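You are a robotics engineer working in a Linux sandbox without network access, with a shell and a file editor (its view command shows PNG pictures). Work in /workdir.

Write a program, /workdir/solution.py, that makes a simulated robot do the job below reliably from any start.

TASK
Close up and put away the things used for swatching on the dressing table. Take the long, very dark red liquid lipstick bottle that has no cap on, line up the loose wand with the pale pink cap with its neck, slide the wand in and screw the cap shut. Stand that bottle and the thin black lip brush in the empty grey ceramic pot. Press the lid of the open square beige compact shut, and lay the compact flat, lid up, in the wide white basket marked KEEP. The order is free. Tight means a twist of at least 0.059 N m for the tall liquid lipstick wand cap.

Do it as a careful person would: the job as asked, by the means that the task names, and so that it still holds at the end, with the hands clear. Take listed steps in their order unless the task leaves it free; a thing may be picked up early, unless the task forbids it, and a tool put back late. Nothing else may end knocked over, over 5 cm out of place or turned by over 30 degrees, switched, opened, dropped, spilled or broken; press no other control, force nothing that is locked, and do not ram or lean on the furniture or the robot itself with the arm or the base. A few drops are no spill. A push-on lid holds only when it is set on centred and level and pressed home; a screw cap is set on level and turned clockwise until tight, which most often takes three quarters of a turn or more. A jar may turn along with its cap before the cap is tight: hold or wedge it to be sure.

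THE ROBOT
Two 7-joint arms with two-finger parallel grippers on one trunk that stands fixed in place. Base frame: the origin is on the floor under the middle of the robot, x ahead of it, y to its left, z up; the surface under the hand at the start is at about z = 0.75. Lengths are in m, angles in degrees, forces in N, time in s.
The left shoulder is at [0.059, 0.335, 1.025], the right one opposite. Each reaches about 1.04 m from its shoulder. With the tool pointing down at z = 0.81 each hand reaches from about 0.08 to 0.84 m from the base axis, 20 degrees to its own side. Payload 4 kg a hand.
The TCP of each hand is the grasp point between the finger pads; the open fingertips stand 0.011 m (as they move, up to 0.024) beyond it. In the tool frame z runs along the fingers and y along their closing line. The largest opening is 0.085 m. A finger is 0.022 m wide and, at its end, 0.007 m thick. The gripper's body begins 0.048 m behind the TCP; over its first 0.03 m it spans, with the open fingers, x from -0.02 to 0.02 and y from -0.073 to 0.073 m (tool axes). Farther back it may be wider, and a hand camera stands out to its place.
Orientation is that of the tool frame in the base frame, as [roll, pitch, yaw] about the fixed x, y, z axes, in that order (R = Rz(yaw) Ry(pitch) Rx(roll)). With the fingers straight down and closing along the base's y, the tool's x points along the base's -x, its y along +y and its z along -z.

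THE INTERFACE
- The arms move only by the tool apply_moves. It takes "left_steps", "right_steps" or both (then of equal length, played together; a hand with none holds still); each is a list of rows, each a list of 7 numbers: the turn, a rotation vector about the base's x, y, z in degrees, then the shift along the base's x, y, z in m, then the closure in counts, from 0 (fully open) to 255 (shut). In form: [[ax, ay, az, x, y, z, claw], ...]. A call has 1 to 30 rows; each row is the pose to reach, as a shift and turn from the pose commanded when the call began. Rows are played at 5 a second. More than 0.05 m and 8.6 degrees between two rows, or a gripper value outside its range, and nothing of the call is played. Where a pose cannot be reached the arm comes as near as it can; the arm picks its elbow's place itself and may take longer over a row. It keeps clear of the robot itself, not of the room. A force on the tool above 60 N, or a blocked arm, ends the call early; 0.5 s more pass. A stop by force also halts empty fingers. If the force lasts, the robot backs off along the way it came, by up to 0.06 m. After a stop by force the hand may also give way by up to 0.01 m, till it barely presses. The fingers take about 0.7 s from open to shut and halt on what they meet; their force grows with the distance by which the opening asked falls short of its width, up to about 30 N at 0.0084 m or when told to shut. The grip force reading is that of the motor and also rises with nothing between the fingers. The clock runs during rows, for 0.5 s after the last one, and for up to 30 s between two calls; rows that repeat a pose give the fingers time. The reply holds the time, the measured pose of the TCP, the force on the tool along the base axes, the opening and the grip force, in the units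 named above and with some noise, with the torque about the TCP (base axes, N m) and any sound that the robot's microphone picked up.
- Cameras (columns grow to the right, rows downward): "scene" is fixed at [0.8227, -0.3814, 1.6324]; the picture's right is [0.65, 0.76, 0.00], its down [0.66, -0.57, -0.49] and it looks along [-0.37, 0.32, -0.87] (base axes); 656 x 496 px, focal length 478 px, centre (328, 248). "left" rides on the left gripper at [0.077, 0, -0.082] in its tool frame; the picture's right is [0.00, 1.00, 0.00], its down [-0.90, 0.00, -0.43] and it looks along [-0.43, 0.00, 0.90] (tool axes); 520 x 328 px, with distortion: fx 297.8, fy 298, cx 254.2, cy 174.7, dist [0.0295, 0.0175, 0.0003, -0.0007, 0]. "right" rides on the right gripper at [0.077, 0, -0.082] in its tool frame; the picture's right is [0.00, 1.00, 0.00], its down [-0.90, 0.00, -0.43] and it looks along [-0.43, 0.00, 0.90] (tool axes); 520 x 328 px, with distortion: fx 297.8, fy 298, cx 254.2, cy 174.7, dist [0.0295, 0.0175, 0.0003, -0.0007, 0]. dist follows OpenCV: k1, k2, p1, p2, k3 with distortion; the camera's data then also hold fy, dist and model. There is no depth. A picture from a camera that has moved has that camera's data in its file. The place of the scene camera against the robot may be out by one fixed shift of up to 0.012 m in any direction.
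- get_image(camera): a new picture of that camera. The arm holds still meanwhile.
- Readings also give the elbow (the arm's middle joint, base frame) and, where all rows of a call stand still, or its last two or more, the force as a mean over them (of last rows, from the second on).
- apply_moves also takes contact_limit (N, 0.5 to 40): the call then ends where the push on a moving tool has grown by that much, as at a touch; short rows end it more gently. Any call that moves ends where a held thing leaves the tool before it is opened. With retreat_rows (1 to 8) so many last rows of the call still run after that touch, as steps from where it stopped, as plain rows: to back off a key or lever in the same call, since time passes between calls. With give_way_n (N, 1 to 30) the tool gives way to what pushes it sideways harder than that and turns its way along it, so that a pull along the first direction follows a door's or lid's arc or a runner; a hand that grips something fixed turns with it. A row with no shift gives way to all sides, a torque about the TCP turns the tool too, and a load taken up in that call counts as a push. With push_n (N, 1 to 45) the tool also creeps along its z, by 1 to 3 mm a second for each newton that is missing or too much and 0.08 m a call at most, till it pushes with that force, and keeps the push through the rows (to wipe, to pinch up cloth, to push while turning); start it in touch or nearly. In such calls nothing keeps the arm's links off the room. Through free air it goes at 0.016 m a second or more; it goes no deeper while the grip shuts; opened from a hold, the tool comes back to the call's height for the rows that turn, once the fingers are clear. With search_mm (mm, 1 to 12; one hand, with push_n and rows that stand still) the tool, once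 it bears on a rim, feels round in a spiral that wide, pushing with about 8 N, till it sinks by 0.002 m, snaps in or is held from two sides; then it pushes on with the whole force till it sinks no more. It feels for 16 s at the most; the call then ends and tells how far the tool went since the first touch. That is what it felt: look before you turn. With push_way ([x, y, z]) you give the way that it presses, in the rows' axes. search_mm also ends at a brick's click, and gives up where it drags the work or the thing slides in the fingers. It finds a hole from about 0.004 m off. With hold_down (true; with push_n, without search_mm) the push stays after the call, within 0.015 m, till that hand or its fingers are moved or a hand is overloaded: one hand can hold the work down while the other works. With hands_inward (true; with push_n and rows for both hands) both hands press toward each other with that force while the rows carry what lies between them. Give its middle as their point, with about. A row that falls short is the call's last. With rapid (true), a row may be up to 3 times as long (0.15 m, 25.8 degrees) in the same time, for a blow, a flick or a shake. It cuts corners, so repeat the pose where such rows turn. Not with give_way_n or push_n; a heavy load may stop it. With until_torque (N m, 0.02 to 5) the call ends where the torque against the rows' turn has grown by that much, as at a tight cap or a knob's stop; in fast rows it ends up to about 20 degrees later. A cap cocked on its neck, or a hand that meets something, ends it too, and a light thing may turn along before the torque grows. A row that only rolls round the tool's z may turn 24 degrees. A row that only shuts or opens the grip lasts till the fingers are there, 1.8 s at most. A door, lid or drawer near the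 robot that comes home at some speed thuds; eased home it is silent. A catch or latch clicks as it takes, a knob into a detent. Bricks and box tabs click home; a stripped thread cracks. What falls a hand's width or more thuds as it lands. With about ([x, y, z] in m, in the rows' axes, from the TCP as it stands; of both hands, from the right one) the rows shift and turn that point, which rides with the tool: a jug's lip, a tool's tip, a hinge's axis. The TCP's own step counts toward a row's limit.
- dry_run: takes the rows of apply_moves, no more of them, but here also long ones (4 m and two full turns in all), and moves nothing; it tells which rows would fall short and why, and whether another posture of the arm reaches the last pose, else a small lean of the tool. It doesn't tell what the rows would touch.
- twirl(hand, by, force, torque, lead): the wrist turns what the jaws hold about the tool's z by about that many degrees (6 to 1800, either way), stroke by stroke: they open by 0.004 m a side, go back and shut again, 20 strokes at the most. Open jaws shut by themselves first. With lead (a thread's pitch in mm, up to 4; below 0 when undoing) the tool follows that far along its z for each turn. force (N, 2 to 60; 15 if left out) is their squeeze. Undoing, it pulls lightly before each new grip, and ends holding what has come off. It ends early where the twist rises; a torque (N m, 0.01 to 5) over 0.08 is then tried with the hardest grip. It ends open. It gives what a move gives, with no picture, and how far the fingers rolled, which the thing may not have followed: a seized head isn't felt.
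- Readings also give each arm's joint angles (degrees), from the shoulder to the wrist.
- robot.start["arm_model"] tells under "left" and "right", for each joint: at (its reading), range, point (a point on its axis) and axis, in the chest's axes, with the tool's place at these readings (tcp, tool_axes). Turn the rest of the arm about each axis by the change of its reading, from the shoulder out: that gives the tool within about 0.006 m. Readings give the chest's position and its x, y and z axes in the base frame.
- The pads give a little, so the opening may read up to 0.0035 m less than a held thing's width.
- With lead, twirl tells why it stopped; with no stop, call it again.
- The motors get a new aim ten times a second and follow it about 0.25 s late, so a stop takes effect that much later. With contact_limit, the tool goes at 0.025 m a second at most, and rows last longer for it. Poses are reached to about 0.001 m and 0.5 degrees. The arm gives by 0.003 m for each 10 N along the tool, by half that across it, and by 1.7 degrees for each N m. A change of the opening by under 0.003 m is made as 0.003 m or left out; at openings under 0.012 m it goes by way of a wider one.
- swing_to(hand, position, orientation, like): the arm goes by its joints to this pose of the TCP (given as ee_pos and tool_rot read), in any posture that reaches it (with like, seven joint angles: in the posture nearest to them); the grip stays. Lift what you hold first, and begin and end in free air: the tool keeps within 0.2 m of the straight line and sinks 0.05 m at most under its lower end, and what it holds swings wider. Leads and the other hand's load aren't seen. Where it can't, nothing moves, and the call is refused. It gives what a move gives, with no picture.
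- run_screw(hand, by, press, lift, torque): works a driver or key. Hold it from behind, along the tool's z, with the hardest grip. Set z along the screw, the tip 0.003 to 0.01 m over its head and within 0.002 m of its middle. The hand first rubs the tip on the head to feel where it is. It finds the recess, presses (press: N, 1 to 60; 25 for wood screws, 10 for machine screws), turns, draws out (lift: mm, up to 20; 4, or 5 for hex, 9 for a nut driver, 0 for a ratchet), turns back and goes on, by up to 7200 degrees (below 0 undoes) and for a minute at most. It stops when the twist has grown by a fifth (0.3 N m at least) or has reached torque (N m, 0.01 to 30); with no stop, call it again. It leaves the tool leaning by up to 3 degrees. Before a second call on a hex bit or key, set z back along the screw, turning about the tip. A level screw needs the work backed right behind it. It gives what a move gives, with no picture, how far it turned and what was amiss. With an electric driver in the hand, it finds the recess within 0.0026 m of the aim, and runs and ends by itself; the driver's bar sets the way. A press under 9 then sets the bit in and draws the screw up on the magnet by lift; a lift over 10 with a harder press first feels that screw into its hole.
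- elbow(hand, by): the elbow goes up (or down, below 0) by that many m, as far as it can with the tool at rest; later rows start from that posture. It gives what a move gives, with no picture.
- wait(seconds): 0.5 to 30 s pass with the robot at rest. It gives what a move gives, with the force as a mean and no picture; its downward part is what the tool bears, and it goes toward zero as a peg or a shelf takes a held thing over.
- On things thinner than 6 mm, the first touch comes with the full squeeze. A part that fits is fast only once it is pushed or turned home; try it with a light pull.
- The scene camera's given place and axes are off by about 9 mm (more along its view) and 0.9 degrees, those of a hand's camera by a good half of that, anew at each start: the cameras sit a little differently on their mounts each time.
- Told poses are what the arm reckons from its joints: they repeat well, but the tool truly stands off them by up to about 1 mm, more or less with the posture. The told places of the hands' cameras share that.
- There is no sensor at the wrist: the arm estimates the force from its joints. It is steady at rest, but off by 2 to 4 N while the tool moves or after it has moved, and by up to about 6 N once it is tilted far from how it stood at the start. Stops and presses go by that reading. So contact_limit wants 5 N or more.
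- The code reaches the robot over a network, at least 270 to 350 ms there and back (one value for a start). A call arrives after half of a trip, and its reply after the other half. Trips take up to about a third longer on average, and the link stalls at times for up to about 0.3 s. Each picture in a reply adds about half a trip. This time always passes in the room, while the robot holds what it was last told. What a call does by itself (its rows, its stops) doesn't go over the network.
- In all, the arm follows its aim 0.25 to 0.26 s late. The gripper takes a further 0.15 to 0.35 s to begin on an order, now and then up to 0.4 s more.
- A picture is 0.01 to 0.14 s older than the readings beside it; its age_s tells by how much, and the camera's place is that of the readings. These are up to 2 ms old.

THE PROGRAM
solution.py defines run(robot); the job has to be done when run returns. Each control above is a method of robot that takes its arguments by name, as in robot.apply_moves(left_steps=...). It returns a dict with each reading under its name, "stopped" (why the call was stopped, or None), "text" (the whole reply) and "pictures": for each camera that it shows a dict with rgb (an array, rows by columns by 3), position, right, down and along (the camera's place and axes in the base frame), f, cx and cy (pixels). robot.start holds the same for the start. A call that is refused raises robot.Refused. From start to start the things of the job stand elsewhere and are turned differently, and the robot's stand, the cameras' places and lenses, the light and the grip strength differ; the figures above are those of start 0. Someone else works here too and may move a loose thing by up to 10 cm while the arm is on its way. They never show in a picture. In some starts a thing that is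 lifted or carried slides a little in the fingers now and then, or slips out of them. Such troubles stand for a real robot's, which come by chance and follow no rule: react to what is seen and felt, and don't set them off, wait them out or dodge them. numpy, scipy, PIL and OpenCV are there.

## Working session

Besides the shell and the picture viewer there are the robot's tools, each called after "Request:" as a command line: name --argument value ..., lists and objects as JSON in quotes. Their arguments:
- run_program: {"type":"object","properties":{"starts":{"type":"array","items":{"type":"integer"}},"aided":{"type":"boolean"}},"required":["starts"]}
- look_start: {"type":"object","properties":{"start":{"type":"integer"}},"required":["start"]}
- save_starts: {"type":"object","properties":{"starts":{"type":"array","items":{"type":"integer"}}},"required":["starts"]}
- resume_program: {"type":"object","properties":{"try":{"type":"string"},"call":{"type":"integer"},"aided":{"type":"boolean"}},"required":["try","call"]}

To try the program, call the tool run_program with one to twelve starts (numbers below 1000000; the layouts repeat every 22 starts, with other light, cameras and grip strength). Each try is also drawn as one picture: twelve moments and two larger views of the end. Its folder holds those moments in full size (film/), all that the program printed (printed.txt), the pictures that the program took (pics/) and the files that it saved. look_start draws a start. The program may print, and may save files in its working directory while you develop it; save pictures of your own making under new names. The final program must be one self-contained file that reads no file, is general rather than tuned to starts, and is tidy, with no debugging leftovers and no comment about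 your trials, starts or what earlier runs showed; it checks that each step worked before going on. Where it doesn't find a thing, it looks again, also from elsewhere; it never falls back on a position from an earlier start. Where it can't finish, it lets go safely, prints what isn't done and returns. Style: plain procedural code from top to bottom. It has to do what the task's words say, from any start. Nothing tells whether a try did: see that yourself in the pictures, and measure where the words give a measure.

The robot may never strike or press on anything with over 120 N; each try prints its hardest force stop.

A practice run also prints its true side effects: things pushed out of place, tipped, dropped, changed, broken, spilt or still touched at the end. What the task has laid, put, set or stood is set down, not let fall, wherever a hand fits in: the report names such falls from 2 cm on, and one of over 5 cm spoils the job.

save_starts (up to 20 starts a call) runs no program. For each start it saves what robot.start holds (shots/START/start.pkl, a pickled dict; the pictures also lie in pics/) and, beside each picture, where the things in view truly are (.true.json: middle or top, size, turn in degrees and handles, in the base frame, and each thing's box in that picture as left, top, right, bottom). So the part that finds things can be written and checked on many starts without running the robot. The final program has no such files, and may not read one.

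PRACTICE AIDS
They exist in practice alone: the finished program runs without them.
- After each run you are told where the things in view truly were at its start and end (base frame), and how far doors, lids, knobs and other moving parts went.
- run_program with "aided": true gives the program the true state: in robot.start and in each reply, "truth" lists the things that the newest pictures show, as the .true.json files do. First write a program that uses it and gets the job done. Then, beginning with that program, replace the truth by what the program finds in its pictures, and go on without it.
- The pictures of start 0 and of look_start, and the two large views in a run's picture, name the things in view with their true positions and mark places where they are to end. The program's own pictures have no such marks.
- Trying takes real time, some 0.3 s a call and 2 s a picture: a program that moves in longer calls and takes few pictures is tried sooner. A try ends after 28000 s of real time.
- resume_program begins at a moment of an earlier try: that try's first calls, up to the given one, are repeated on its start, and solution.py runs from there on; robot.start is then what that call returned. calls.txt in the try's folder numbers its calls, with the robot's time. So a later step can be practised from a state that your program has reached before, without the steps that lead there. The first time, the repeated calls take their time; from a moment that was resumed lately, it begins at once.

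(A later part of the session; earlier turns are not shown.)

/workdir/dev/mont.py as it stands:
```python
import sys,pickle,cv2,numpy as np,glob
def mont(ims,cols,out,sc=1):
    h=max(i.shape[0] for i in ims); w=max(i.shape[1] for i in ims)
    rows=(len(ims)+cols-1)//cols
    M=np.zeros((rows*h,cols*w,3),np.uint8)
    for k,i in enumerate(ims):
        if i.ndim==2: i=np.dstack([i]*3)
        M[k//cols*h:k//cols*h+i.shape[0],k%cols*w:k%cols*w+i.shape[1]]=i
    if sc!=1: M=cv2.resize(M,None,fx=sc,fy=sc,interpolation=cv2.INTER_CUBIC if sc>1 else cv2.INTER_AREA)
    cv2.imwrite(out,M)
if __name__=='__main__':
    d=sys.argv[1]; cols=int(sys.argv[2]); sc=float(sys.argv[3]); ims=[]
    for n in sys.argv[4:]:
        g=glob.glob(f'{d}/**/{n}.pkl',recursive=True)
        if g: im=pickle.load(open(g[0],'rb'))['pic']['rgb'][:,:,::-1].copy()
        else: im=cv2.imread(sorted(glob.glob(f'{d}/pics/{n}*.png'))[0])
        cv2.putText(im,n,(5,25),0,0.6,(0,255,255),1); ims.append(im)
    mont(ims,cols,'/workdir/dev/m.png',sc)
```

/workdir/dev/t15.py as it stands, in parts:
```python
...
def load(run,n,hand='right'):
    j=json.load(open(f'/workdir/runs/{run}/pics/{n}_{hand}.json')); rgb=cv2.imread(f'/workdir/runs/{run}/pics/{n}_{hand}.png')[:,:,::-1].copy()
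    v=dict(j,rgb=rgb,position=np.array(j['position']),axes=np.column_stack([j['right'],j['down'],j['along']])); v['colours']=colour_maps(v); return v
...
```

Request:
run_program --starts '[231,232,233,234,235,236,237,238,239,240,241]'

```text
start 231: the program ran to its end; ended at 533 s after 235 calls; force stops 0; side effects: none; picture: runs/037_start231/film.png
truly, at the start (base frame, m): lip brush middle [0.353, -0.23, 0.753], turned -90.0 degrees; tall liquid lipstick middle [0.384, 0.1, 0.758], turned -90.0 degrees; blush compact lid middle [0.311, 0.022, 0.793], turned to 80.0 degrees (shut 0.0, open 135.0); blush compact middle [0.342, 0.02, 0.754], turned 87.0 degrees; keep basket top [0.64, 0.05, 0.752], turned -89.0 degrees; brush pot middle [0.57, -0.304, 0.792], turned -48.0 degrees; tall liquid lipstick wand cap middle [0.435, 0.24, 0.758], turned -90.0 degrees; cooler door middle [0.737, -0.365, 0.88], turned to 0.0 degrees (shut 0.0, open 115.0); round liquid lipstick wand cap middle [0.61, 0.382, 0.758], turned -139.0 degrees; round liquid lipstick middle [0.596, 0.399, 0.758], turned -139.0 degrees; lipstick carton flap middle [0.609, 0.498, 0.832], turned to -0.0 degrees (shut 0.0, open 170.0); keep basket middle [0.64, 0.05, 0.778], turned -89.0 degrees; lipstick carton flap middle [0.636, 0.5, 0.832], turned to -0.0 degrees (shut 0.0, open 170.0); swatch tile middle [0.735, 0.293, 0.753], turned 0.0 degrees; lipstick carton middle [0.609, 0.498, 0.792], turned -86.0 degrees; clear-topped lipstick cap middle [0.6, 0.52, 0.803], turned -86.0 degrees
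truly, at the end (base frame, m): lip brush middle [0.554, -0.303, 0.818], turned 51.0 degrees; tall liquid lipstick middle [0.564, -0.296, 0.8], turned 57.0 degrees; blush compact lid middle [0.618, 0.071, 0.764], turned to -0.0 degrees (shut 0.0, open 135.0); blush compact middle [0.618, 0.071, 0.757], turned -178.0 degrees; keep basket top [0.64, 0.05, 0.752], turned -89.0 degrees; tall liquid lipstick wand cap middle [0.564, -0.296, 0.813], turned -27.0 degrees; brush pot middle [0.57, -0.304, 0.792], turned -48.0 degrees; cooler door middle [0.737, -0.365, 0.88], turned to 0.0 degrees (shut 0.0, open 115.0)
truly, parts that move: blush compact lid turns from 0 (shut) to 135 (open) degrees: 80 at the start, -0 to 80 on the way, -0 at the end; cooler door turns from 0 (shut) to 115 (open) degrees: 0 at the start, 0 to 0 on the way, 0 at the end; lipstick carton flap turns from 0 (shut) to 170 (open) degrees: -0 at the start, -0 to -0 on the way, -0 at the end; lipstick carton flap turns from 0 (shut) to 170 (open) degrees: -0 at the start, -0 to -0 on the way, -0 at the end; lipstick twist barrel turns from 0 (shut) to 360 (open) degrees: -0 at the start, -0 to -0 on the way, -0 at the end; lipstick twist barrel turns from 0 (shut) to 360 (open) degrees: -0 at the start, -0 to -0 on the way, -0 at the end; parcel scale tare button slides from 0 (shut) to 2 (open) mm: -0 at the start, -0 to -0 on the way, -0 at the end
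Done.

start 232: the program ran to its end; ended at 584 s after 253 calls; force stops 0; side effects: none; picture: runs/037_start232/film.png
truly, at the start (base frame, m): lip brush middle [0.353, -0.18, 0.753], turned -90.0 degrees; brush pot top [0.708, -0.121, 0.754], turned 70.0 degrees; tall liquid lipstick middle [0.384, 0.15, 0.758], turned -90.0 degrees; blush compact lid middle [0.435, -0.097, 0.793], turned to 80.0 degrees (shut 0.0, open 135.0); blush compact middle [0.458, -0.075, 0.754], turned 134.0 degrees; keep basket top [0.6, 0.115, 0.752], turned 7.0 degrees; tall liquid lipstick wand cap middle [0.435, 0.29, 0.758], turned -90.0 degrees; keep basket middle [0.6, 0.115, 0.778], turned 7.0 degrees; cooler door middle [0.737, -0.315, 0.88], turned to 0.0 degrees (shut 0.0, open 115.0); brush pot middle [0.708, -0.121, 0.792], turned 70.0 degrees; round liquid lipstick wand cap middle [0.61, 0.432, 0.758], turned -139.0 degrees; round liquid lipstick middle [0.596, 0.449, 0.758], turned -139.0 degrees; swatch tile middle [0.735, 0.343, 0.753], turned 0.0 degrees; desk calendar middle [0.82, -0.155, 0.785], turned -90.0 degrees; lipstick carton middle [0.609, 0.548, 0.792], turned -86.0 degrees; parcel scale tare button middle [0.779, -0.03, 0.769], slid to -0.0 (shut 0.0, open 0.002)
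truly, at the end (base frame, m): lip brush middle [0.685, -0.126, 0.825], turned 74.0 degrees; tall liquid lipstick middle [0.704, -0.111, 0.8], turned 84.0 degrees; blush compact lid middle [0.601, 0.116, 0.764], turned to -0.0 degrees (shut 0.0, open 135.0); blush compact middle [0.601, 0.116, 0.757], turned -82.0 degrees; keep basket top [0.6, 0.115, 0.752], turned 7.0 degrees; cooler door middle [0.737, -0.315, 0.88], turned to 0.0 degrees (shut 0.0, open 115.0); keep basket middle [0.6, 0.115, 0.778], turned 7.0 degrees; tall liquid lipstick wand cap middle [0.704, -0.111, 0.813], turned 24.0 degrees; brush pot middle [0.707, -0.121, 0.792], turned 69.0 degrees
truly, parts that move: blush compact lid turns from 0 (shut) to 135 (open) degrees: 80 at the start, -0 to 80 on the way, -0 at the end; cooler door turns from 0 (shut) to 115 (open) degrees: 0 at the start, 0 to 0 on the way, 0 at the end; parcel scale tare button slides from 0 (shut) to 2 (open) mm: -0 at the start, -0 to -0 on the way, -0 at the end
Done.

start 233: the program ran to its end; ended at 493 s after 224 calls; force stops 0; side effects: none; picture: runs/037_start233/film.png
truly, at the start (base frame, m): lip brush middle [0.403, -0.28, 0.753], turned -90.0 degrees; tall liquid lipstick middle [0.434, 0.05, 0.758], turned -90.0 degrees; blush compact lid middle [0.517, -0.075, 0.793], turned to 80.0 degrees (shut 0.0, open 135.0); blush compact middle [0.49, -0.059, 0.754], turned -121.0 degrees; keep basket top [0.651, 0.025, 0.752], turned 83.0 degrees; tall liquid lipstick wand cap middle [0.485, 0.19, 0.758], turned -90.0 degrees; brush pot middle [0.621, -0.237, 0.792], turned -11.0 degrees; keep basket middle [0.651, 0.025, 0.778], turned 83.0 degrees; round liquid lipstick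 wand cap middle [0.66, 0.332, 0.758], turned -139.0 degrees; round liquid lipstick middle [0.646, 0.349, 0.758], turned -139.0 degrees; lipstick carton flap middle [0.659, 0.448, 0.832], turned to -0.0 degrees (shut 0.0, open 170.0); lipstick carton flap middle [0.686, 0.45, 0.832], turned to -0.0 degrees (shut 0.0, open 170.0); lipstick carton middle [0.659, 0.448, 0.792], turned -86.0 degrees; clear-topped lipstick cap middle [0.65, 0.47, 0.803], turned -86.0 degrees; lipstick twist barrel middle [0.65, 0.47, 0.8], turned to -0.0 degrees (shut 0.0, open 360.0); swatch tile middle [0.785, 0.243, 0.753], turned 0.0 degrees
truly, at the end (base frame, m): lip brush middle [0.631, -0.228, 0.817], turned 43.0 degrees; tall liquid lipstick middle [0.614, -0.229, 0.8], turned 76.0 degrees; blush compact lid middle [0.636, 0.065, 0.764], turned to -0.0 degrees (shut 0.0, open 135.0); blush compact middle [0.636, 0.065, 0.757], turned -97.0 degrees; keep basket top [0.652, 0.025, 0.752], turned 83.0 degrees; tall liquid lipstick wand cap middle [0.614, -0.229, 0.813], turned -7.0 degrees; lipstick carton middle [0.659, 0.448, 0.792], turned -86.0 degrees; brush pot middle [0.62, -0.236, 0.792], turned -12.0 degrees; round liquid lipstick middle [0.646, 0.349, 0.758], turned -139.0 degrees; round liquid lipstick wand cap middle [0.66, 0.332, 0.758], turned -139.0 degrees; give away basket middle [0.48, 0.65, 0.778], turned -90.0 degrees; lip stain basket middle [0.665, 0.55, 0.778], turned -86.0 degrees; cooler door middle [0.787, -0.415, 0.88], turned to 0.0 degrees (shut 0.0, open 115.0)
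truly, parts that move: blush compact lid turns from 0 (shut) to 135 (open) degrees: 80 at the start, -0 to 80 on the way, -0 at the end; lipstick carton flap turns from 0 (shut) to 170 (open) degrees: -0 at the start, -0 to -0 on the way, -0 at the end; lipstick carton flap turns from 0 (shut) to 170 (open) degrees: -0 at the start, -0 to -0 on the way, -0 at the end; lipstick twist barrel turns from 0 (shut) to 360 (open) degrees: -0 at the start, -0 to -0 on the way, -0 at the end; cooler door turns from 0 (shut) to 115 (open) degrees: 0 at the start, 0 to 0 on the way, 0 at the end; lipstick carton flap turns from 0 (shut) to 170 (open) degrees: -0 at the start, -0 to -0 on the way, -0 at the end; parcel scale tare button slides from 0 (shut) to 2 (open) mm: -0 at the start, -0 to -0 on the way, -0 at the end
Done.

start 234: the program ran to its end; ended at 499 s after 227 calls; force stops 0; side effects: none; picture: runs/037_start234/film.png
truly, at the start (base frame, m): lip brush middle [0.403, -0.28, 0.753], turned -90.0 degrees; brush pot top [0.702, -0.358, 0.754], turned -115.0 degrees; tall liquid lipstick middle [0.434, 0.05, 0.758], turned -90.0 degrees; blush compact lid middle [0.469, -0.178, 0.793], turned to 80.0 degrees (shut 0.0, open 135.0); blush compact middle [0.497, -0.192, 0.754], turned 63.0 degrees; keep basket top [0.698, 0.05, 0.752], turned -90.0 degrees; tall liquid lipstick wand cap middle [0.485, 0.19, 0.758], turned -90.0 degrees; brush pot middle [0.702, -0.358, 0.792], turned -115.0 degrees; keep basket middle [0.698, 0.05, 0.778], turned -90.0 degrees; cooler door middle [0.787, -0.415, 0.88], turned to 0.0 degrees (shut 0.0, open 115.0); round liquid lipstick wand cap middle [0.66, 0.332, 0.758], turned -139.0 degrees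; round liquid lipstick middle [0.646, 0.349, 0.758], turned -139.0 degrees; swatch tile middle [0.785, 0.243, 0.753], turned 0.0 degrees; right unit top drawer middle [0.605, -0.34, 0.612], slid to 0.0 (shut 0.0, open 0.4); lipstick carton flap middle [0.659, 0.448, 0.832], turned to -0.0 degrees (shut 0.0, open 170.0); desk calendar middle [0.87, -0.255, 0.785], turned -90.0 degrees
truly, at the end (base frame, m): lip brush middle [0.68, -0.355, 0.824], turned 76.0 degrees; brush pot top [0.702, -0.358, 0.754], turned -115.0 degrees; tall liquid lipstick middle [0.695, -0.351, 0.8], turned 45.0 degrees; blush compact lid middle [0.715, 0.075, 0.764], turned to -0.0 degrees (shut 0.0, open 135.0); keep basket top [0.698, 0.05, 0.752], turned -90.0 degrees; lipstick carton flap middle [0.659, 0.448, 0.832], turned to -0.0 degrees (shut 0.0, open 170.0); clear-topped lipstick cap middle [0.65, 0.47, 0.803], turned -86.0 degrees; tall liquid lipstick wand cap middle [0.695, -0.351, 0.813], turned -83.0 degrees; clear-topped lipstick cap middle [0.649, 0.489, 0.803], turned -86.0 degrees; lipstick carton flap middle [0.686, 0.45, 0.832], turned to -0.0 degrees (shut 0.0, open 170.0); clear-topped lipstick cap middle [0.646, 0.511, 0.803], turned -86.0 degrees; lipstick carton middle [0.659, 0.448, 0.792], turned -86.0 degrees; round liquid lipstick middle [0.646, 0.349, 0.758], turned -139.0 degrees; clear-topped lipstick cap middle [0.67, 0.491, 0.803], turned -90.0 degrees; lipstick carton middle [0.686, 0.45, 0.792], turned -86.0 degrees; round lip stain middle [0.651, 0.556, 0.801], turned 6.0 degrees
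truly, parts that move: blush compact lid turns from 0 (shut) to 135 (open) degrees: 80 at the start, -0 to 80 on the way, -0 at the end; cooler door turns from 0 (shut) to 115 (open) degrees: 0 at the start, 0 to 0 on the way, 0 at the end; right unit top drawer slides from 0 (shut) to 400 (open) mm: 0 at the start, 0 to 0 on the way, 0 at the end; lipstick carton flap turns from 0 (shut) to 170 (open) degrees: -0 at the start, -0 to -0 on the way, -0 at the end; lipstick carton flap turns from 0 (shut) to 170 (open) degrees: -0 at the start, -0 to -0 on the way, -0 at the end; lipstick carton flap turns from 0 (shut) to 170 (open) degrees: -0 at the start, -0 to -0 on the way, -0 at the end; parcel scale tare button slides from 0 (shut) to 2 (open) mm: -0 at the start, -0 to -0 on the way, -0 at the end
Done.

start 235: the program ran to its end; ended at 524 s after 240 calls; force stops 0; side effects: none; picture: runs/037_start235/film.png
truly, at the start (base frame, m): lip brush middle [0.403, -0.23, 0.753], turned -90.0 degrees; brush pot top [0.689, -0.232, 0.754], turned -140.0 degrees; tall liquid lipstick middle [0.434, 0.1, 0.758], turned -90.0 degrees; blush compact lid middle [0.461, 0.013, 0.793], turned to 80.0 degrees (shut 0.0, open 135.0); blush compact middle [0.479, -0.012, 0.754], turned 36.0 degrees; keep basket top [0.698, 0.1, 0.752], turned -90.0 degrees; tall liquid lipstick wand cap middle [0.485, 0.24, 0.758], turned -90.0 degrees; brush pot middle [0.689, -0.232, 0.792], turned -140.0 degrees; round liquid lipstick middle [0.646, 0.399, 0.758], turned -139.0 degrees; round liquid lipstick wand cap middle [0.66, 0.382, 0.758], turned -139.0 degrees; cooler door middle [0.787, -0.365, 0.88], turned to 0.0 degrees (shut 0.0, open 115.0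); lipstick carton flap middle [0.659, 0.498, 0.832], turned to -0.0 degrees (shut 0.0, open 170.0); keep basket middle [0.698, 0.1, 0.778], turned -90.0 degrees; lipstick carton flap middle [0.686, 0.5, 0.832], turned to -0.0 degrees (shut 0.0, open 170.0); lipstick carton middle [0.659, 0.498, 0.792], turned -86.0 degrees; clear-topped lipstick cap middle [0.65, 0.52, 0.803], turned -86.0 degrees
truly, at the end (base frame, m): lip brush middle [0.67, -0.222, 0.82], turned -10.0 degrees; brush pot top [0.687, -0.23, 0.754], turned -144.0 degrees; tall liquid lipstick middle [0.682, -0.221, 0.8], turned 52.0 degrees; blush compact lid middle [0.677, 0.141, 0.764], turned to -0.0 degrees (shut 0.0, open 135.0); blush compact middle [0.677, 0.141, 0.757], turned 90.0 degrees; keep basket top [0.699, 0.099, 0.752], turned -90.0 degrees; round liquid lipstick middle [0.646, 0.399, 0.758], turned -139.0 degrees; tall liquid lipstick wand cap middle [0.682, -0.221, 0.813], turned -33.0 degrees; round liquid lipstick wand cap middle [0.66, 0.382, 0.758], turned -139.0 degrees; brush pot middle [0.687, -0.23, 0.792], turned -144.0 degrees; cooler door middle [0.787, -0.365, 0.88], turned to 0.0 degrees (shut 0.0, open 115.0); lip stain basket middle [0.665, 0.6, 0.778], turned -86.0 degrees; swatch tile middle [0.785, 0.293, 0.753], turned 0.0 degrees
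truly, parts that move: blush compact lid turns from 0 (shut) to 135 (open) degrees: 80 at the start, -0 to 80 on the way, -0 at the end; cooler door turns from 0 (shut) to 115 (open) degrees: 0 at the start, 0 to 0 on the way, 0 at the end; lipstick carton flap turns from 0 (shut) to 170 (open) degrees: -0 at the start, -0 to -0 on the way, -0 at the end; lipstick carton flap turns from 0 (shut) to 170 (open) degrees: -0 at the start, -0 to -0 on the way, -0 at the end; lipstick twist barrel turns from 0 (shut) to 360 (open) degrees: -0 at the start, -0 to -0 on the way, -0 at the end; lipstick twist barrel turns from 0 (shut) to 360 (open) degrees: -0 at the start, -0 to -0 on the way, -0 at the end; parcel scale tare button slides from 0 (shut) to 2 (open) mm: -0 at the start, -0 to -0 on the way, -0 at the end
Done.

start 236: the program ran to its end; ended at 523 s after 237 calls; force stops 0; side effects: none; picture: runs/037_start236/film.png
truly, at the start (base frame, m): lip brush middle [0.353, -0.28, 0.753], turned -90.0 degrees; brush pot top [0.624, -0.283, 0.754], turned -102.0 degrees; tall liquid lipstick middle [0.384, 0.05, 0.758], turned -90.0 degrees; blush compact lid middle [0.588, -0.136, 0.793], turned to 80.0 degrees (shut 0.0, open 135.0); blush compact middle [0.557, -0.138, 0.754], turned -87.0 degrees; keep basket top [0.648, 0.05, 0.752], turned -90.0 degrees; tall liquid lipstick wand cap middle [0.435, 0.19, 0.758], turned -90.0 degrees; brush pot middle [0.624, -0.283, 0.792], turned -102.0 degrees; keep basket middle [0.648, 0.05, 0.778], turned -90.0 degrees; cooler door middle [0.737, -0.415, 0.88], turned to 0.0 degrees (shut 0.0, open 115.0); round liquid lipstick wand cap middle [0.61, 0.332, 0.758], turned -139.0 degrees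; round liquid lipstick middle [0.596, 0.349, 0.758], turned -139.0 degrees; lipstick carton flap middle [0.609, 0.448, 0.832], turned to -0.0 degrees (shut 0.0, open 170.0); swatch tile middle [0.735, 0.243, 0.753], turned 0.0 degrees
truly, at the end (base frame, m): lip brush middle [0.608, -0.282, 0.818], turned 70.0 degrees; brush pot top [0.624, -0.283, 0.754], turned -102.0 degrees; tall liquid lipstick middle [0.619, -0.276, 0.8], turned 53.0 degrees; blush compact lid middle [0.624, 0.01, 0.764], turned to -0.0 degrees (shut 0.0, open 135.0); blush compact middle [0.624, 0.01, 0.757], turned -179.0 degrees; keep basket top [0.648, 0.05, 0.752], turned -90.0 degrees; tall liquid lipstick wand cap middle [0.619, -0.276, 0.813], turned -41.0 degrees; brush pot middle [0.624, -0.283, 0.792], turned -102.0 degrees; cooler door middle [0.737, -0.415, 0.88], turned to 0.0 degrees (shut 0.0, open 115.0)
truly, parts that move: blush compact lid turns from 0 (shut) to 135 (open) degrees: 80 at the start, -0 to 80 on the way, -0 at the end; cooler door turns from 0 (shut) to 115 (open) degrees: 0 at the start, 0 to 0 on the way, 0 at the end; lipstick carton flap turns from 0 (shut) to 170 (open) degrees: -0 at the start, -0 to -0 on the way, -0 at the end; lipstick carton flap turns from 0 (shut) to 170 (open) degrees: -0 at the start, -0 to -0 on the way, -0 at the end; lipstick carton flap turns from 0 (shut) to 170 (open) degrees: -0 at the start, -0 to -0 on the way, -0 at the end; lipstick twist barrel turns from 0 (shut) to 360 (open) degrees: -0 at the start, -0 to -0 on the way, -0 at the end; parcel scale tare button slides from 0 (shut) to 2 (open) mm: -0 at the start, -0 to -0 on the way, -0 at the end
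Done.

start 237: the program ran to its end; ended at 557 s after 247 calls; force stops 0; side effects: none; picture: runs/037_start237/film.png
truly, at the start (base frame, m): lip brush middle [0.403, -0.28, 0.753], turned -90.0 degrees; brush pot top [0.647, -0.215, 0.754], turned -167.0 degrees; tall liquid lipstick middle [0.434, 0.05, 0.758], turned -90.0 degrees; blush compact lid middle [0.378, 0.023, 0.793], turned to 80.0 degrees (shut 0.0, open 135.0); blush compact middle [0.378, -0.008, 0.754], turned 1.0 degrees; keep basket top [0.654, 0.015, 0.752], turned -71.0 degrees; brush pot middle [0.647, -0.215, 0.792], turned -167.0 degrees; cooler door middle [0.787, -0.415, 0.88], turned to 0.0 degrees (shut 0.0, open 115.0); tall liquid lipstick wand cap middle [0.485, 0.19, 0.758], turned -90.0 degrees; keep basket middle [0.654, 0.015, 0.778], turned -71.0 degrees; desk calendar middle [0.87, -0.255, 0.785], turned -90.0 degrees; parcel scale tare button middle [0.829, -0.13, 0.769], slid to -0.0 (shut 0.0, open 0.002); cosmetics cooler middle [0.905, -0.415, 0.875], turned -90.0 degrees; round liquid lipstick wand cap middle [0.66, 0.332, 0.758], turned -139.0 degrees; round liquid lipstick middle [0.645, 0.349, 0.758], turned -139.0 degrees
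truly, at the end (base frame, m): lip brush middle [0.629, -0.219, 0.819], turned -72.0 degrees; brush pot top [0.646, -0.213, 0.754], turned -170.0 degrees; tall liquid lipstick middle [0.641, -0.205, 0.8], turned 74.0 degrees; blush compact lid middle [0.618, 0.048, 0.764], turned to -0.0 degrees (shut 0.0, open 135.0); blush compact middle [0.618, 0.048, 0.757], turned -71.0 degrees; keep basket top [0.654, 0.015, 0.752], turned -71.0 degrees; lipstick carton flap middle [0.659, 0.448, 0.832], turned to -0.0 degrees (shut 0.0, open 170.0); clear-topped lipstick cap middle [0.649, 0.47, 0.803], turned -86.0 degrees; clear-topped lipstick cap middle [0.649, 0.489, 0.803], turned -86.0 degrees; lipstick carton flap middle [0.685, 0.45, 0.832], turned to -0.0 degrees (shut 0.0, open 170.0); tall liquid lipstick wand cap middle [0.641, -0.205, 0.813], turned -33.0 degrees; lipstick carton middle [0.659, 0.448, 0.792], turned -86.0 degrees; round liquid lipstick middle [0.645, 0.349, 0.758], turned -139.0 degrees; lipstick carton middle [0.685, 0.45, 0.792], turned -86.0 degrees; brush pot middle [0.646, -0.213, 0.792], turned -170.0 degrees; round liquid lipstick wand cap middle [0.66, 0.332, 0.758], turned -139.0 degrees
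truly, parts that move: blush compact lid turns from 0 (shut) to 135 (open) degrees: 80 at the start, -0 to 80 on the way, -0 at the end; cooler door turns from 0 (shut) to 115 (open) degrees: 0 at the start, 0 to 0 on the way, 0 at the end; parcel scale tare button slides from 0 (shut) to 2 (open) mm: -0 at the start, -0 to -0 on the way, -0 at the end; lipstick carton flap turns from 0 (shut) to 170 (open) degrees: -0 at the start, -0 to -0 on the way, -0 at the end; lipstick twist barrel turns from 0 (shut) to 360 (open) degrees: -0 at the start, -0 to -0 on the way, -0 at the end; lipstick carton flap turns from 0 (shut) to 170 (open) degrees: -0 at the start, -0 to -0 on the way, -0 at the end; lipstick twist barrel turns from 0 (shut) to 360 (open) degrees: -0 at the start, -0 to -0 on the way, -0 at the end; lipstick twist barrel turns from 0 (shut) to 360 (open) degrees: -0 at the start, -0 to -0 on the way, -0 at the end
Done.

start 238: the program ran to its end; ended at 600 s after 280 calls; force stops 0; side effects: none; picture: runs/037_start238/film.png
truly, at the start (base frame, m): lip brush middle [0.453, -0.18, 0.753], turned -90.0 degrees; brush pot top [0.745, -0.066, 0.754], turned -172.0 degrees; tall liquid lipstick middle [0.484, 0.15, 0.758], turned -90.0 degrees; blush compact lid middle [0.621, -0.139, 0.793], turned to 80.0 degrees (shut 0.0, open 135.0); blush compact middle [0.649, -0.124, 0.754], turned 118.0 degrees; keep basket top [0.738, 0.139, 0.752], turned 82.0 degrees; brush pot middle [0.745, -0.066, 0.792], turned -172.0 degrees; tall liquid lipstick wand cap middle [0.535, 0.29, 0.758], turned -90.0 degrees; cooler door middle [0.837, -0.315, 0.88], turned to 0.0 degrees (shut 0.0, open 115.0); right unit top drawer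 middle [0.655, -0.24, 0.612], slid to 0.0 (shut 0.0, open 0.4); keep basket middle [0.738, 0.139, 0.778], turned 82.0 degrees
truly, at the end (base frame, m): lip brush middle [0.732, -0.07, 0.817], turned 126.0 degrees; tall liquid lipstick middle [0.74, -0.059, 0.8], turned 91.0 degrees; blush compact lid middle [0.755, 0.139, 0.764], turned to -0.0 degrees (shut 0.0, open 135.0); blush compact middle [0.755, 0.139, 0.757], turned 173.0 degrees; keep basket top [0.739, 0.139, 0.752], turned 82.0 degrees; round liquid lipstick middle [0.695, 0.449, 0.758], turned -139.0 degrees; round liquid lipstick wand cap middle [0.71, 0.432, 0.758], turned -139.0 degrees; cooler door middle [0.837, -0.315, 0.88], turned to 0.0 degrees (shut 0.0, open 115.0)
truly, parts that move: blush compact lid turns from 0 (shut) to 135 (open) degrees: 80 at the start, -0 to 80 on the way, -0 at the end; cooler door turns from 0 (shut) to 115 (open) degrees: 0 at the start, 0 to 0 on the way, 0 at the end; right unit top drawer slides from 0 (shut) to 400 (open) mm: 0 at the start, 0 to 0 on the way, 0 at the end; lipstick carton flap turns from 0 (shut) to 170 (open) degrees: -0 at the start, -0 to -0 on the way, -0 at the end; lipstick carton flap turns from 0 (shut) to 170 (open) degrees: -0 at the start, -0 to -0 on the way, -0 at the end; parcel scale tare button slides from 0 (shut) to 2 (open) mm: -0 at the start, -0 to -0 on the way, -0 at the end; make-up remover spray trigger turns from 0 (shut) to 20 (open) degrees: -0 at the start, -0 to -0 on the way, -0 at the end
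Done.

start 239: the program ran to its end; ended at 537 s after 246 calls; force stops 0; side effects: none; picture: runs/037_start239/film.png
truly, at the start (base frame, m): lip brush middle [0.403, -0.18, 0.753], turned -90.0 degrees; brush pot top [0.71, -0.157, 0.754], turned -65.0 degrees; tall liquid lipstick middle [0.434, 0.15, 0.758], turned -90.0 degrees; blush compact lid middle [0.432, 0.064, 0.793], turned to 80.0 degrees (shut 0.0, open 135.0); blush compact middle [0.401, 0.066, 0.754], turned -94.0 degrees; keep basket top [0.698, 0.15, 0.752], turned -90.0 degrees; tall liquid lipstick wand cap middle [0.485, 0.29, 0.758], turned -90.0 degrees; brush pot middle [0.71, -0.157, 0.792], turned -65.0 degrees; keep basket middle [0.698, 0.15, 0.778], turned -90.0 degrees; cooler door middle [0.787, -0.315, 0.88], turned to 0.0 degrees (shut 0.0, open 115.0)
truly, at the end (base frame, m): lip brush middle [0.694, -0.154, 0.817], turned 45.0 degrees; brush pot top [0.709, -0.155, 0.754], turned -68.0 degrees; tall liquid lipstick middle [0.704, -0.146, 0.8], turned 46.0 degrees; blush compact lid middle [0.678, 0.169, 0.764], turned to -0.0 degrees (shut 0.0, open 135.0); blush compact middle [0.678, 0.169, 0.757], turned 0.0 degrees; keep basket top [0.699, 0.15, 0.752], turned -90.0 degrees; round liquid lipstick middle [0.646, 0.449, 0.758], turned -139.0 degrees; lipstick carton flap middle [0.659, 0.548, 0.832], turned to -0.0 degrees (shut 0.0, open 170.0); round liquid lipstick wand cap middle [0.66, 0.432, 0.758], turned -139.0 degrees; lipstick carton middle [0.659, 0.548, 0.792], turned -86.0 degrees; lipstick carton middle [0.686, 0.55, 0.792], turned -86.0 degrees; cooler door middle [0.787, -0.315, 0.88], turned to 0.0 degrees (shut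 0.0, open 115.0); tall liquid lipstick wand cap middle [0.704, -0.146, 0.813], turned -55.0 degrees; brush pot middle [0.709, -0.155, 0.792], turned -68.0 degrees; keep basket middle [0.699, 0.15, 0.778], turned -90.0 degrees; lip stain basket middle [0.665, 0.65, 0.778], turned -86.0 degrees
truly, parts that move: blush compact lid turns from 0 (shut) to 135 (open) degrees: 80 at the start, -0 to 80 on the way, -0 at the end; cooler door turns from 0 (shut) to 115 (open) degrees: 0 at the start, 0 to 0 on the way, 0 at the end; lipstick carton flap turns from 0 (shut) to 170 (open) degrees: -0 at the start, -0 to -0 on the way, -0 at the end; lipstick carton flap turns from 0 (shut) to 170 (open) degrees: -0 at the start, -0 to -0 on the way, -0 at the end; parcel scale tare button slides from 0 (shut) to 2 (open) mm: -0 at the start, -0 to -0 on the way, -0 at the end; lipstick carton flap turns from 0 (shut) to 170 (open) degrees: -0 at the start, -0 to -0 on the way, -0 at the end
Done.

start 240: the program ran to its end; ended at 537 s after 229 calls; force stops 0; side effects: none; picture: runs/037_start240/film.png
truly, at the start (base frame, m): lip brush middle [0.403, -0.18, 0.753], turned -90.0 degrees; brush pot top [0.611, -0.177, 0.754], turned -124.0 degrees; tall liquid lipstick middle [0.434, 0.15, 0.758], turned -90.0 degrees; blush compact lid middle [0.426, -0.102, 0.793], turned to 80.0 degrees (shut 0.0, open 135.0); blush compact middle [0.449, -0.081, 0.754], turned 132.0 degrees; keep basket top [0.674, 0.05, 0.752], turned 99.0 degrees; brush pot middle [0.611, -0.177, 0.792], turned -124.0 degrees; tall liquid lipstick wand cap middle [0.485, 0.29, 0.758], turned -90.0 degrees; cooler door middle [0.787, -0.315, 0.88], turned to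 0.0 degrees (shut 0.0, open 115.0); keep basket middle [0.674, 0.05, 0.778], turned 99.0 degrees; round liquid lipstick wand cap middle [0.66, 0.432, 0.758], turned -139.0 degrees; round liquid lipstick middle [0.646, 0.449, 0.758], turned -139.0 degrees; lipstick carton flap middle [0.659, 0.548, 0.832], turned to -0.0 degrees (shut 0.0, open 170.0); lipstick carton flap middle [0.686, 0.55, 0.832], turned to -0.0 degrees (shut 0.0, open 170.0); swatch tile middle [0.785, 0.343, 0.753], turned 0.0 degrees; lipstick carton middle [0.659, 0.548, 0.792], turned -86.0 degrees
truly, at the end (base frame, m): lip brush middle [0.595, -0.182, 0.818], turned 71.0 degrees; brush pot top [0.611, -0.177, 0.754], turned -124.0 degrees; tall liquid lipstick middle [0.604, -0.169, 0.8], turned 74.0 degrees; blush compact lid middle [0.644, 0.089, 0.764], turned to -0.0 degrees (shut 0.0, open 135.0); blush compact middle [0.644, 0.089, 0.757], turned -81.0 degrees; keep basket top [0.674, 0.05, 0.752], turned 99.0 degrees; tall liquid lipstick wand cap middle [0.604, -0.169, 0.813], turned -56.0 degrees; brush pot middle [0.611, -0.177, 0.792], turned -124.0 degrees; cooler door middle [0.787, -0.315, 0.88], turned to 0.0 degrees (shut 0.0, open 115.0)
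truly, parts that move: blush compact lid turns from 0 (shut) to 135 (open) degrees: 80 at the start, -0 to 80 on the way, -0 at the end; cooler door turns from 0 (shut) to 115 (open) degrees: 0 at the start, 0 to 0 on the way, 0 at the end; lipstick carton flap turns from 0 (shut) to 170 (open) degrees: -0 at the start, -0 to -0 on the way, -0 at the end; lipstick carton flap turns from 0 (shut) to 170 (open) degrees: -0 at the start, -0 to -0 on the way, -0 at the end; lipstick twist barrel turns from 0 (shut) to 360 (open) degrees: -0 at the start, -0 to -0 on the way, -0 at the end; parcel scale tare button slides from 0 (shut) to 2 (open) mm: -0 at the start, -0 to -0 on the way, -0 at the end
Done.

start 241: the program ran to its end; ended at 523 s after 230 calls; force stops 0; side effects: none; picture: runs/037_start241/film.png
truly, at the start (base frame, m): lip brush middle [0.453, -0.23, 0.753], turned -90.0 degrees; brush pot top [0.786, -0.14, 0.754], turned 155.0 degrees; tall liquid lipstick middle [0.484, 0.1, 0.758], turned -90.0 degrees; blush compact lid middle [0.575, -0.167, 0.793], turned to 80.0 degrees (shut 0.0, open 135.0); blush compact middle [0.544, -0.169, 0.754], turned -86.0 degrees; keep basket top [0.696, 0.066, 0.752], turned 105.0 degrees; tall liquid lipstick wand cap middle [0.535, 0.24, 0.758], turned -90.0 degrees; keep basket middle [0.696, 0.066, 0.778], turned 105.0 degrees; round liquid lipstick wand cap middle [0.71, 0.382, 0.758], turned -139.0 degrees; round liquid lipstick middle [0.696, 0.399, 0.758], turned -139.0 degrees; cooler door middle [0.837, -0.365, 0.88], turned to 0.0 degrees (shut 0.0, open 115.0); brush pot middle [0.786, -0.14, 0.792], turned 155.0 degrees; lipstick carton flap middle [0.709, 0.498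, 0.832], turned to -0.0 degrees (shut 0.0, open 170.0); lipstick carton flap middle [0.736, 0.5, 0.832], turned to -0.0 degrees (shut 0.0, open 170.0); swatch tile middle [0.835, 0.293, 0.753], turned 0.0 degrees; lipstick carton middle [0.709, 0.498, 0.792], turned -86.0 degrees
truly, at the end (base frame, m): lip brush middle [0.771, -0.142, 0.817], turned 85.0 degrees; brush pot top [0.785, -0.139, 0.754], turned 155.0 degrees; tall liquid lipstick middle [0.781, -0.132, 0.8], turned 55.0 degrees; blush compact lid middle [0.693, 0.066, 0.764], turned to -0.0 degrees (shut 0.0, open 135.0); blush compact middle [0.693, 0.066, 0.757], turned -75.0 degrees; keep basket top [0.696, 0.066, 0.752], turned 105.0 degrees; round liquid lipstick middle [0.696, 0.399, 0.758], turned -139.0 degrees; lipstick carton middle [0.709, 0.498, 0.792], turned -86.0 degrees; round liquid lipstick wand cap middle [0.71, 0.382, 0.758], turned -139.0 degrees; lip stain basket middle [0.715, 0.6, 0.778], turned -86.0 degrees; cooler door middle [0.837, -0.365, 0.88], turned to 0.0 degrees (shut 0.0, open 115.0)
truly, parts that move: blush compact lid turns from 0 (shut) to 135 (open) degrees: 80 at the start, -0 to 80 on the way, -0 at the end; cooler door turns from 0 (shut) to 115 (open) degrees: 0 at the start, 0 to 0 on the way, 0 at the end; lipstick carton flap turns from 0 (shut) to 170 (open) degrees: -0 at the start, -0 to -0 on the way, -0 at the end; lipstick carton flap turns from 0 (shut) to 170 (open) degrees: -0 at the start, -0 to -0 on the way, -0 at the end; parcel scale tare button slides from 0 (shut) to 2 (open) mm: -0 at the start, -0 to -0 on the way, -0 at the end
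Done.
```

```bash
cd /workdir; cp solution.py solution_final_036.py; cp -r src src_036
```

```text
(no output)
```

```bash
cd /workdir; python3 - <<'EOF'
import glob,cv2,sys
sys.path.insert(0,'dev')
from mont import mont
T=[]
for d in sorted(glob.glob('runs/03[67]_*')):
    P=sorted(glob.glob(d+'/pics/*.png')); print(d[-3:],len(P),end='; ')
    im=cv2.imread(P[-2])[:260,:480].copy(); cv2.putText(im,d[-3:],(5,25),0,.9,(0,255,255),2); T.append(im)
mont(T,4,'dev/m.png',.8)
EOF
```

```text
210 42; 220 43; 221 42; 222 42; 223 47; 224 42; 225 43; 226 41; 227 42; 228 42; 229 43; 230 47; 231 44; 232 47; 233 42; 234 42; 235 47; 236 46; 237 47; 238 54; 239 47; 240 42; 241 42; 
```

View /workdir/dev/m.png

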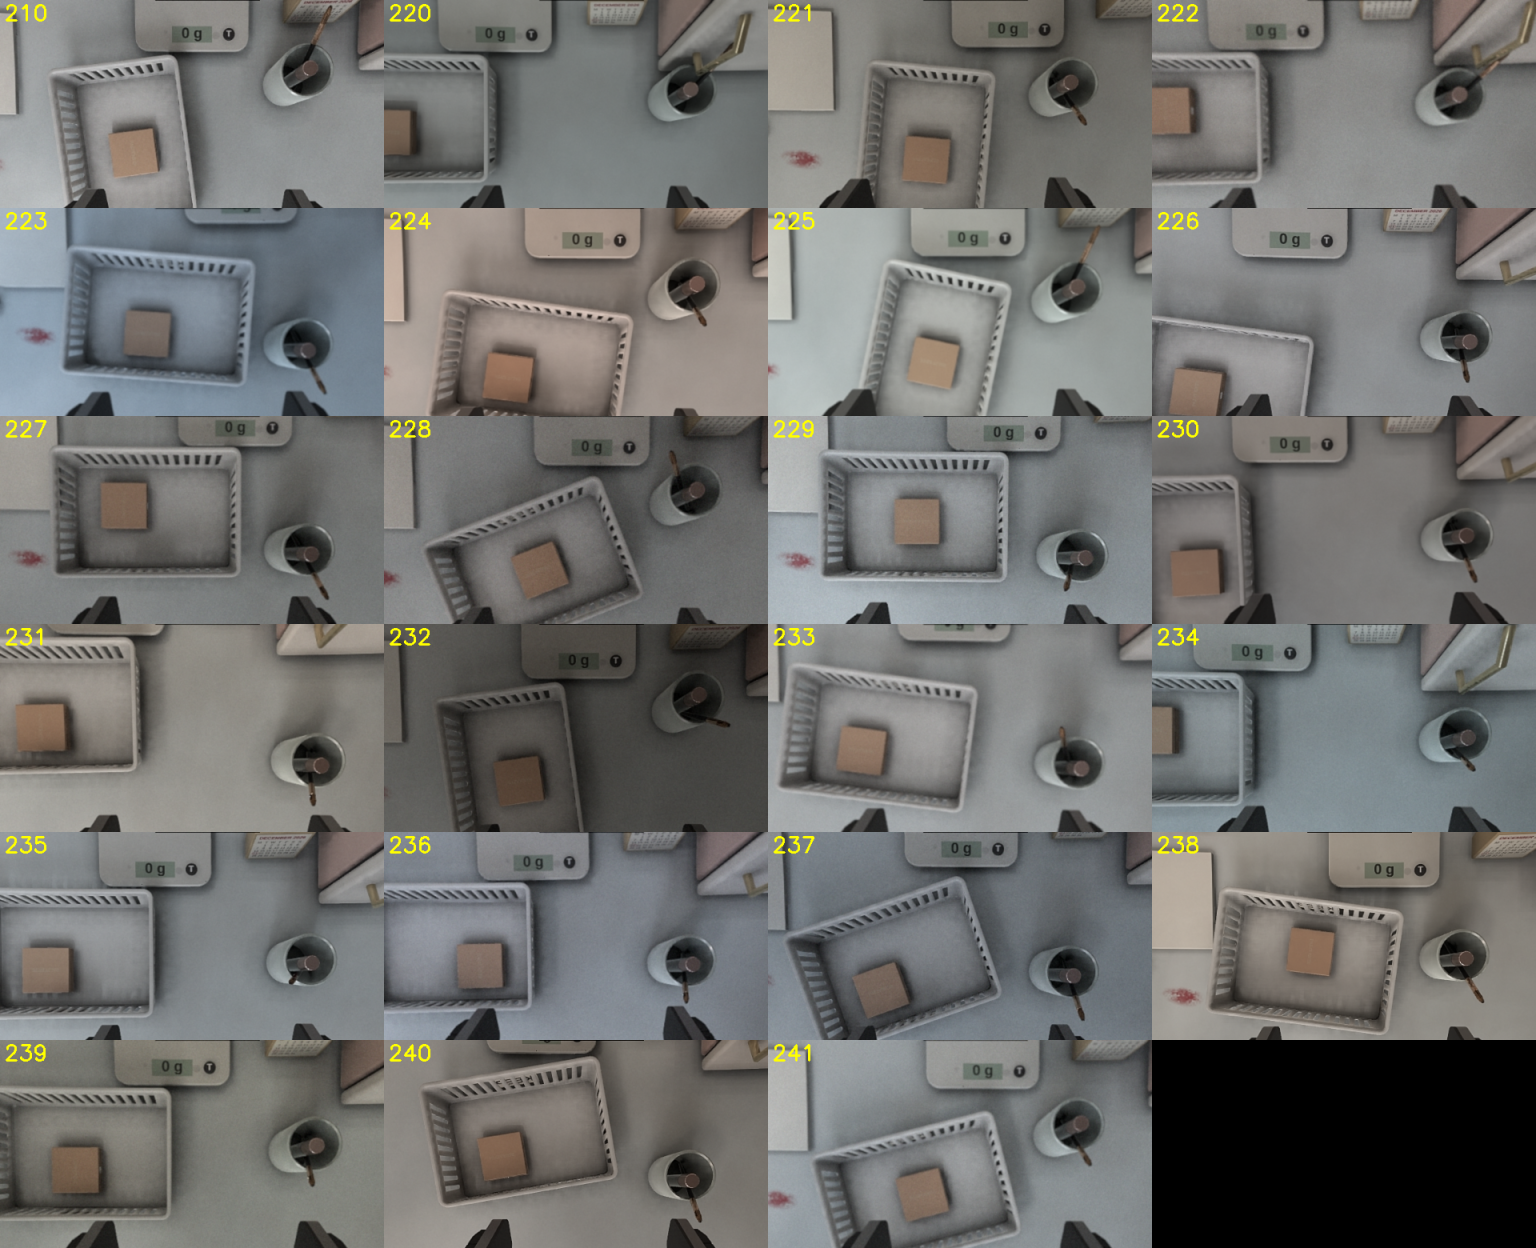

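```bash
cd /workdir; python3 - <<'EOF'
import glob,cv2,sys,json,os
sys.path.insert(0,'dev')
from mont import mont
T=[]
for d in sorted(glob.glob('runs/03[67]_*')):
    P=sorted(glob.glob(d+'/pics/*.json'))[3:]; s=''
    for f in P:
        j=json.load(open(f)); z=j['position'][2]; a=j['along'][2]; h=os.path.basename(f)[4]
        c='?'
        if a<-.99: c={1.03:'c',1.17:'b',1.08:'p',1.13:'s',1.15:'w',1.2:'v'}.get(round(z,2),'t')
        elif z<.97 and a<-.8: c='t'
        else: c='x'
        s+=c.upper() if h=='l' else c
    print(d[-3:],s)
EOF
python3 dev/mont.py runs/037_start238 6 0.5 $(ls runs/037_start238/pics/*.png | xargs -n1 basename | cut -c1-3 | uniq | tail -n +6)
```

```text
210 VWvwctccBTBCCTCtTTxTxXxpctxxspsCttxxssb
220 VWvwcTCCBTBCCTCtTTxTxXxpctxxspscttxxsssB
221 VWvwctccBTBCCTCtTTxTxXxpctxxspsCttxxssb
222 VWvwctccBTBCCTCtTTxTxXxpctxxspscttxxssB
223 VWvwctccbTBCCTCtCCCCtTTxTxXxpctxxspscttxxssb
224 VWvwctccBTBCCTCtTTxTxXxpctxxspscttxxssB
225 VWvwctccbtbCCCtTTxTxTxXxpctxxspscttxxssb
226 VWvwctccbTBCCCtTTxTxXxpctxxspscttxxssb
227 VWvwctccBTBCCTCtTTxTxXxpctxxspscttxxssB
228 VWvwctccBTBCCTCtTTxTxXxpctxxspsCttxxssb
229 VWvwwctccBTBCCTCtTTxTxXxpctxxspsCttxxssb
230 VWvwctccBTcccBTBCCTCtTTxTxXxpctxxspscttxxssB
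231 VWvwctccbTBCCTCtTTxTxXxpctxxspsCttxxxxssb
232 VWvwctccBTcccBTBCCTCtTTxTxXxpctxxspsCttxxssb
233 VWvwctccbTBCCTCtTTxTxXxpctxxspscttxxssb
234 VWvwctccBTBCCTCtTTxTxXxpctxxspscttxxssB
235 VWvwctccBTBCCTCtTTxTxXxpctxxspsctpsccttxxssB
236 VWvwctccbtbCCTCtTTxTxXxpctxxspscwwwCttxxssb
237 VWvwctccbTBCCTCtTTxTxXxpctxxspsctpsccttxxssb
238 VWvwctccBTBCCTCtCCCCtTTxTxXxpctpctxxspscttpsctxxssB
239 VWvwctccBTBCCTCtTTxTxXxpctxxspsctpsccttxxssB
240 VWvwctccBTBCCTCtTTxTxXxpctxxspscttxxssb
241 VWvwctccBTBCCTCtTTxTxXxpctxxspscttxxssB
```

View /workdir/dev/m.png

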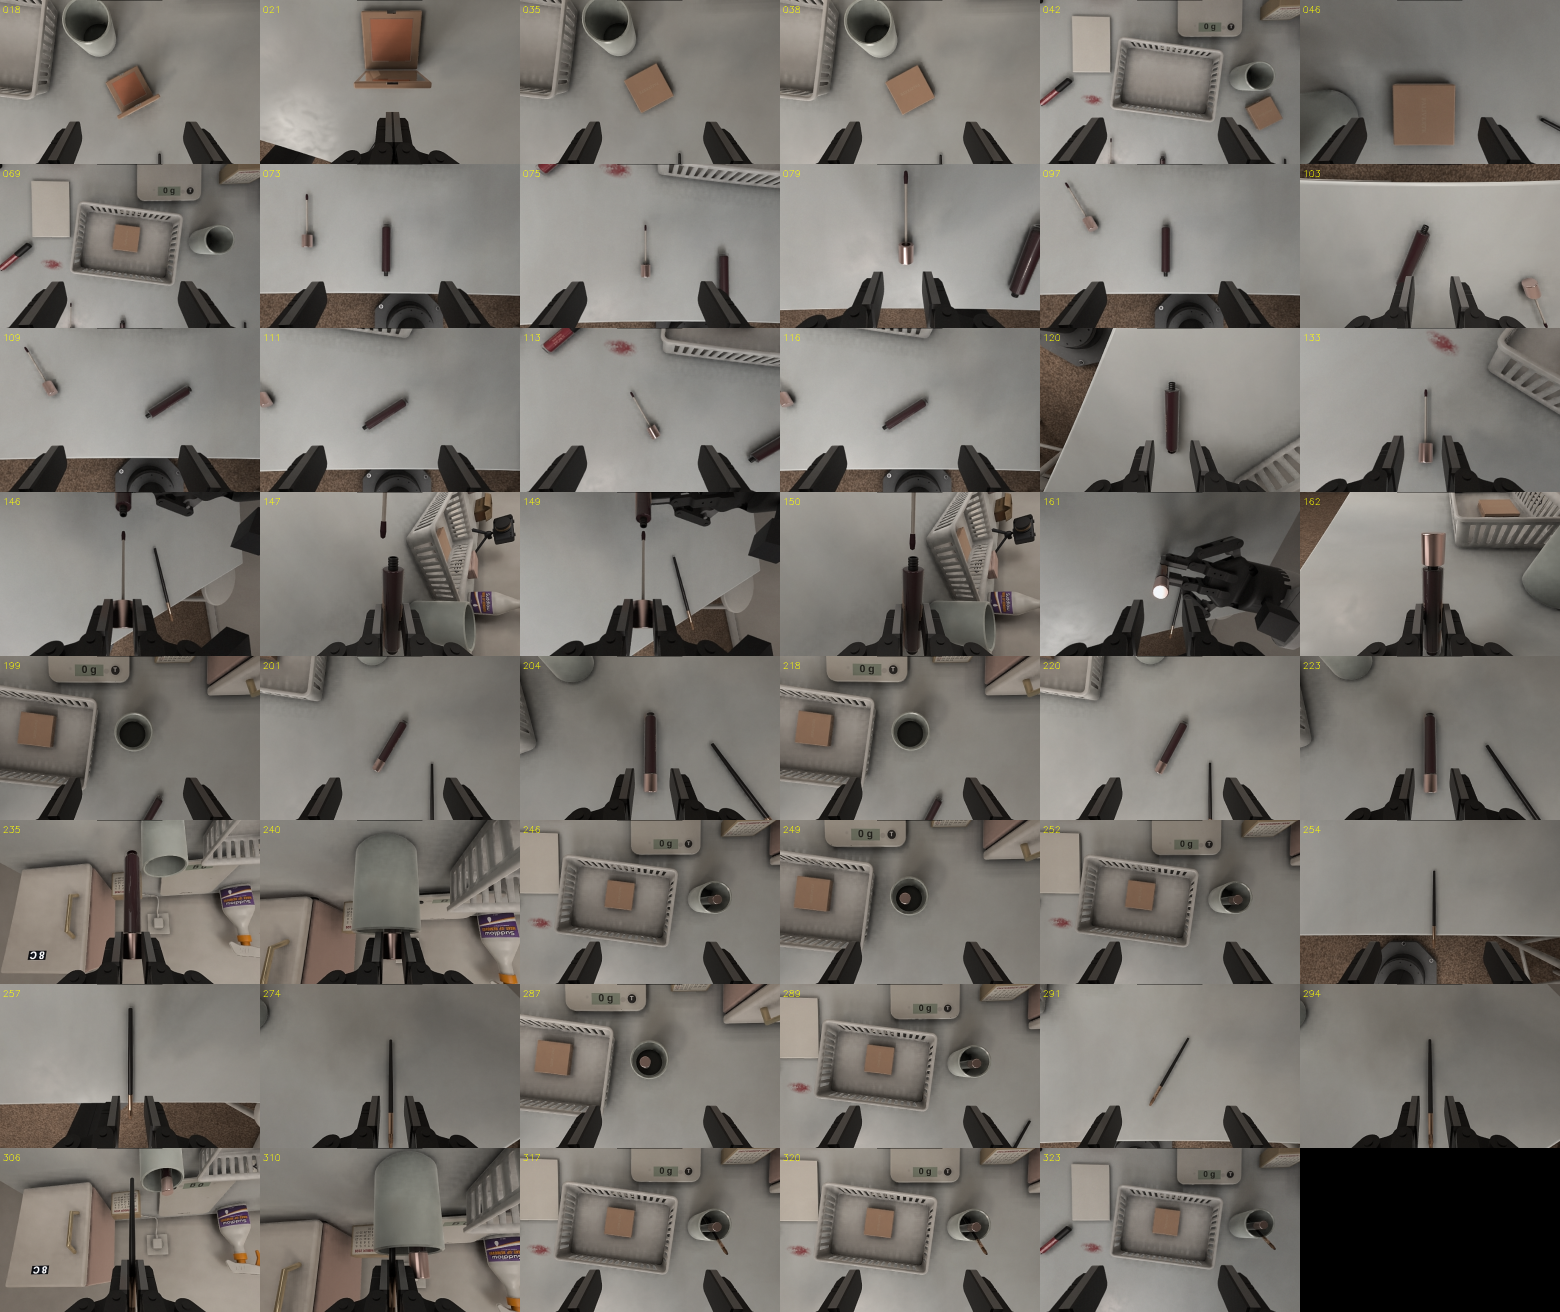

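```bash
cd /workdir; python3 - <<'EOF'
import glob,cv2,sys,json,os
sys.path.insert(0,'dev')
from mont import mont
T=[]
for r,idx in {'223':(14,15,16,17),'230':(8,9,10,11),'232':(8,9,10,11),'235':(31,32,35,36),'237':(31,32,35,36),'239':(31,32,35,36),'236':(26,31,34,35),'231':(34,35,36,37),'225':(16,17,19,21)}.items():
    P=sorted(glob.glob(f'runs/03[67]_start{r}/pics/*.png'))[3:]
    for i in idx:
        im=cv2.imread(P[i]); cv2.putText(im,r+':'+os.path.basename(P[i])[:3],(5,28),0,.9,(0,255,255),2); T.append(im)
mont(T,4,'dev/m.png',.62)
EOF
grep -v -E '^[0-9]+ [0-9.]+ s [a-z_]+$' runs/03[67]_*/calls.txt | head; sed -n 166,200p runs/037_start238/calls.txt | tr '\n' ';'
```

```text
166 380.8 s apply_moves;167 382.0 s apply_moves;168 382.4 s get_image;169 384.6 s apply_moves;170 386.4 s apply_moves;171 388.7 s apply_moves;172 389.7 s apply_moves;173 391.1 s apply_moves;174 392.4 s apply_moves;175 393.1 s apply_moves;176 394.8 s apply_moves;177 396.5 s apply_moves;178 399.6 s apply_moves;179 402.8 s swing_to;180 405.8 s apply_moves;181 406.1 s get_image;182 408.1 s apply_moves;183 408.5 s get_image;184 411.0 s apply_moves;185 412.2 s apply_moves;186 412.5 s get_image;187 414.7 s apply_moves;188 416.5 s apply_moves;189 418.9 s apply_moves;190 419.9 s apply_moves;191 421.6 s apply_moves;192 422.8 s apply_moves;193 428.0 s apply_moves;194 429.2 s apply_moves;195 431.6 s apply_moves;196 433.6 s apply_moves;197 433.9 s get_image;198 436.3 s apply_moves;199 440.8 s apply_moves;200 443.3 s apply_moves;
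```

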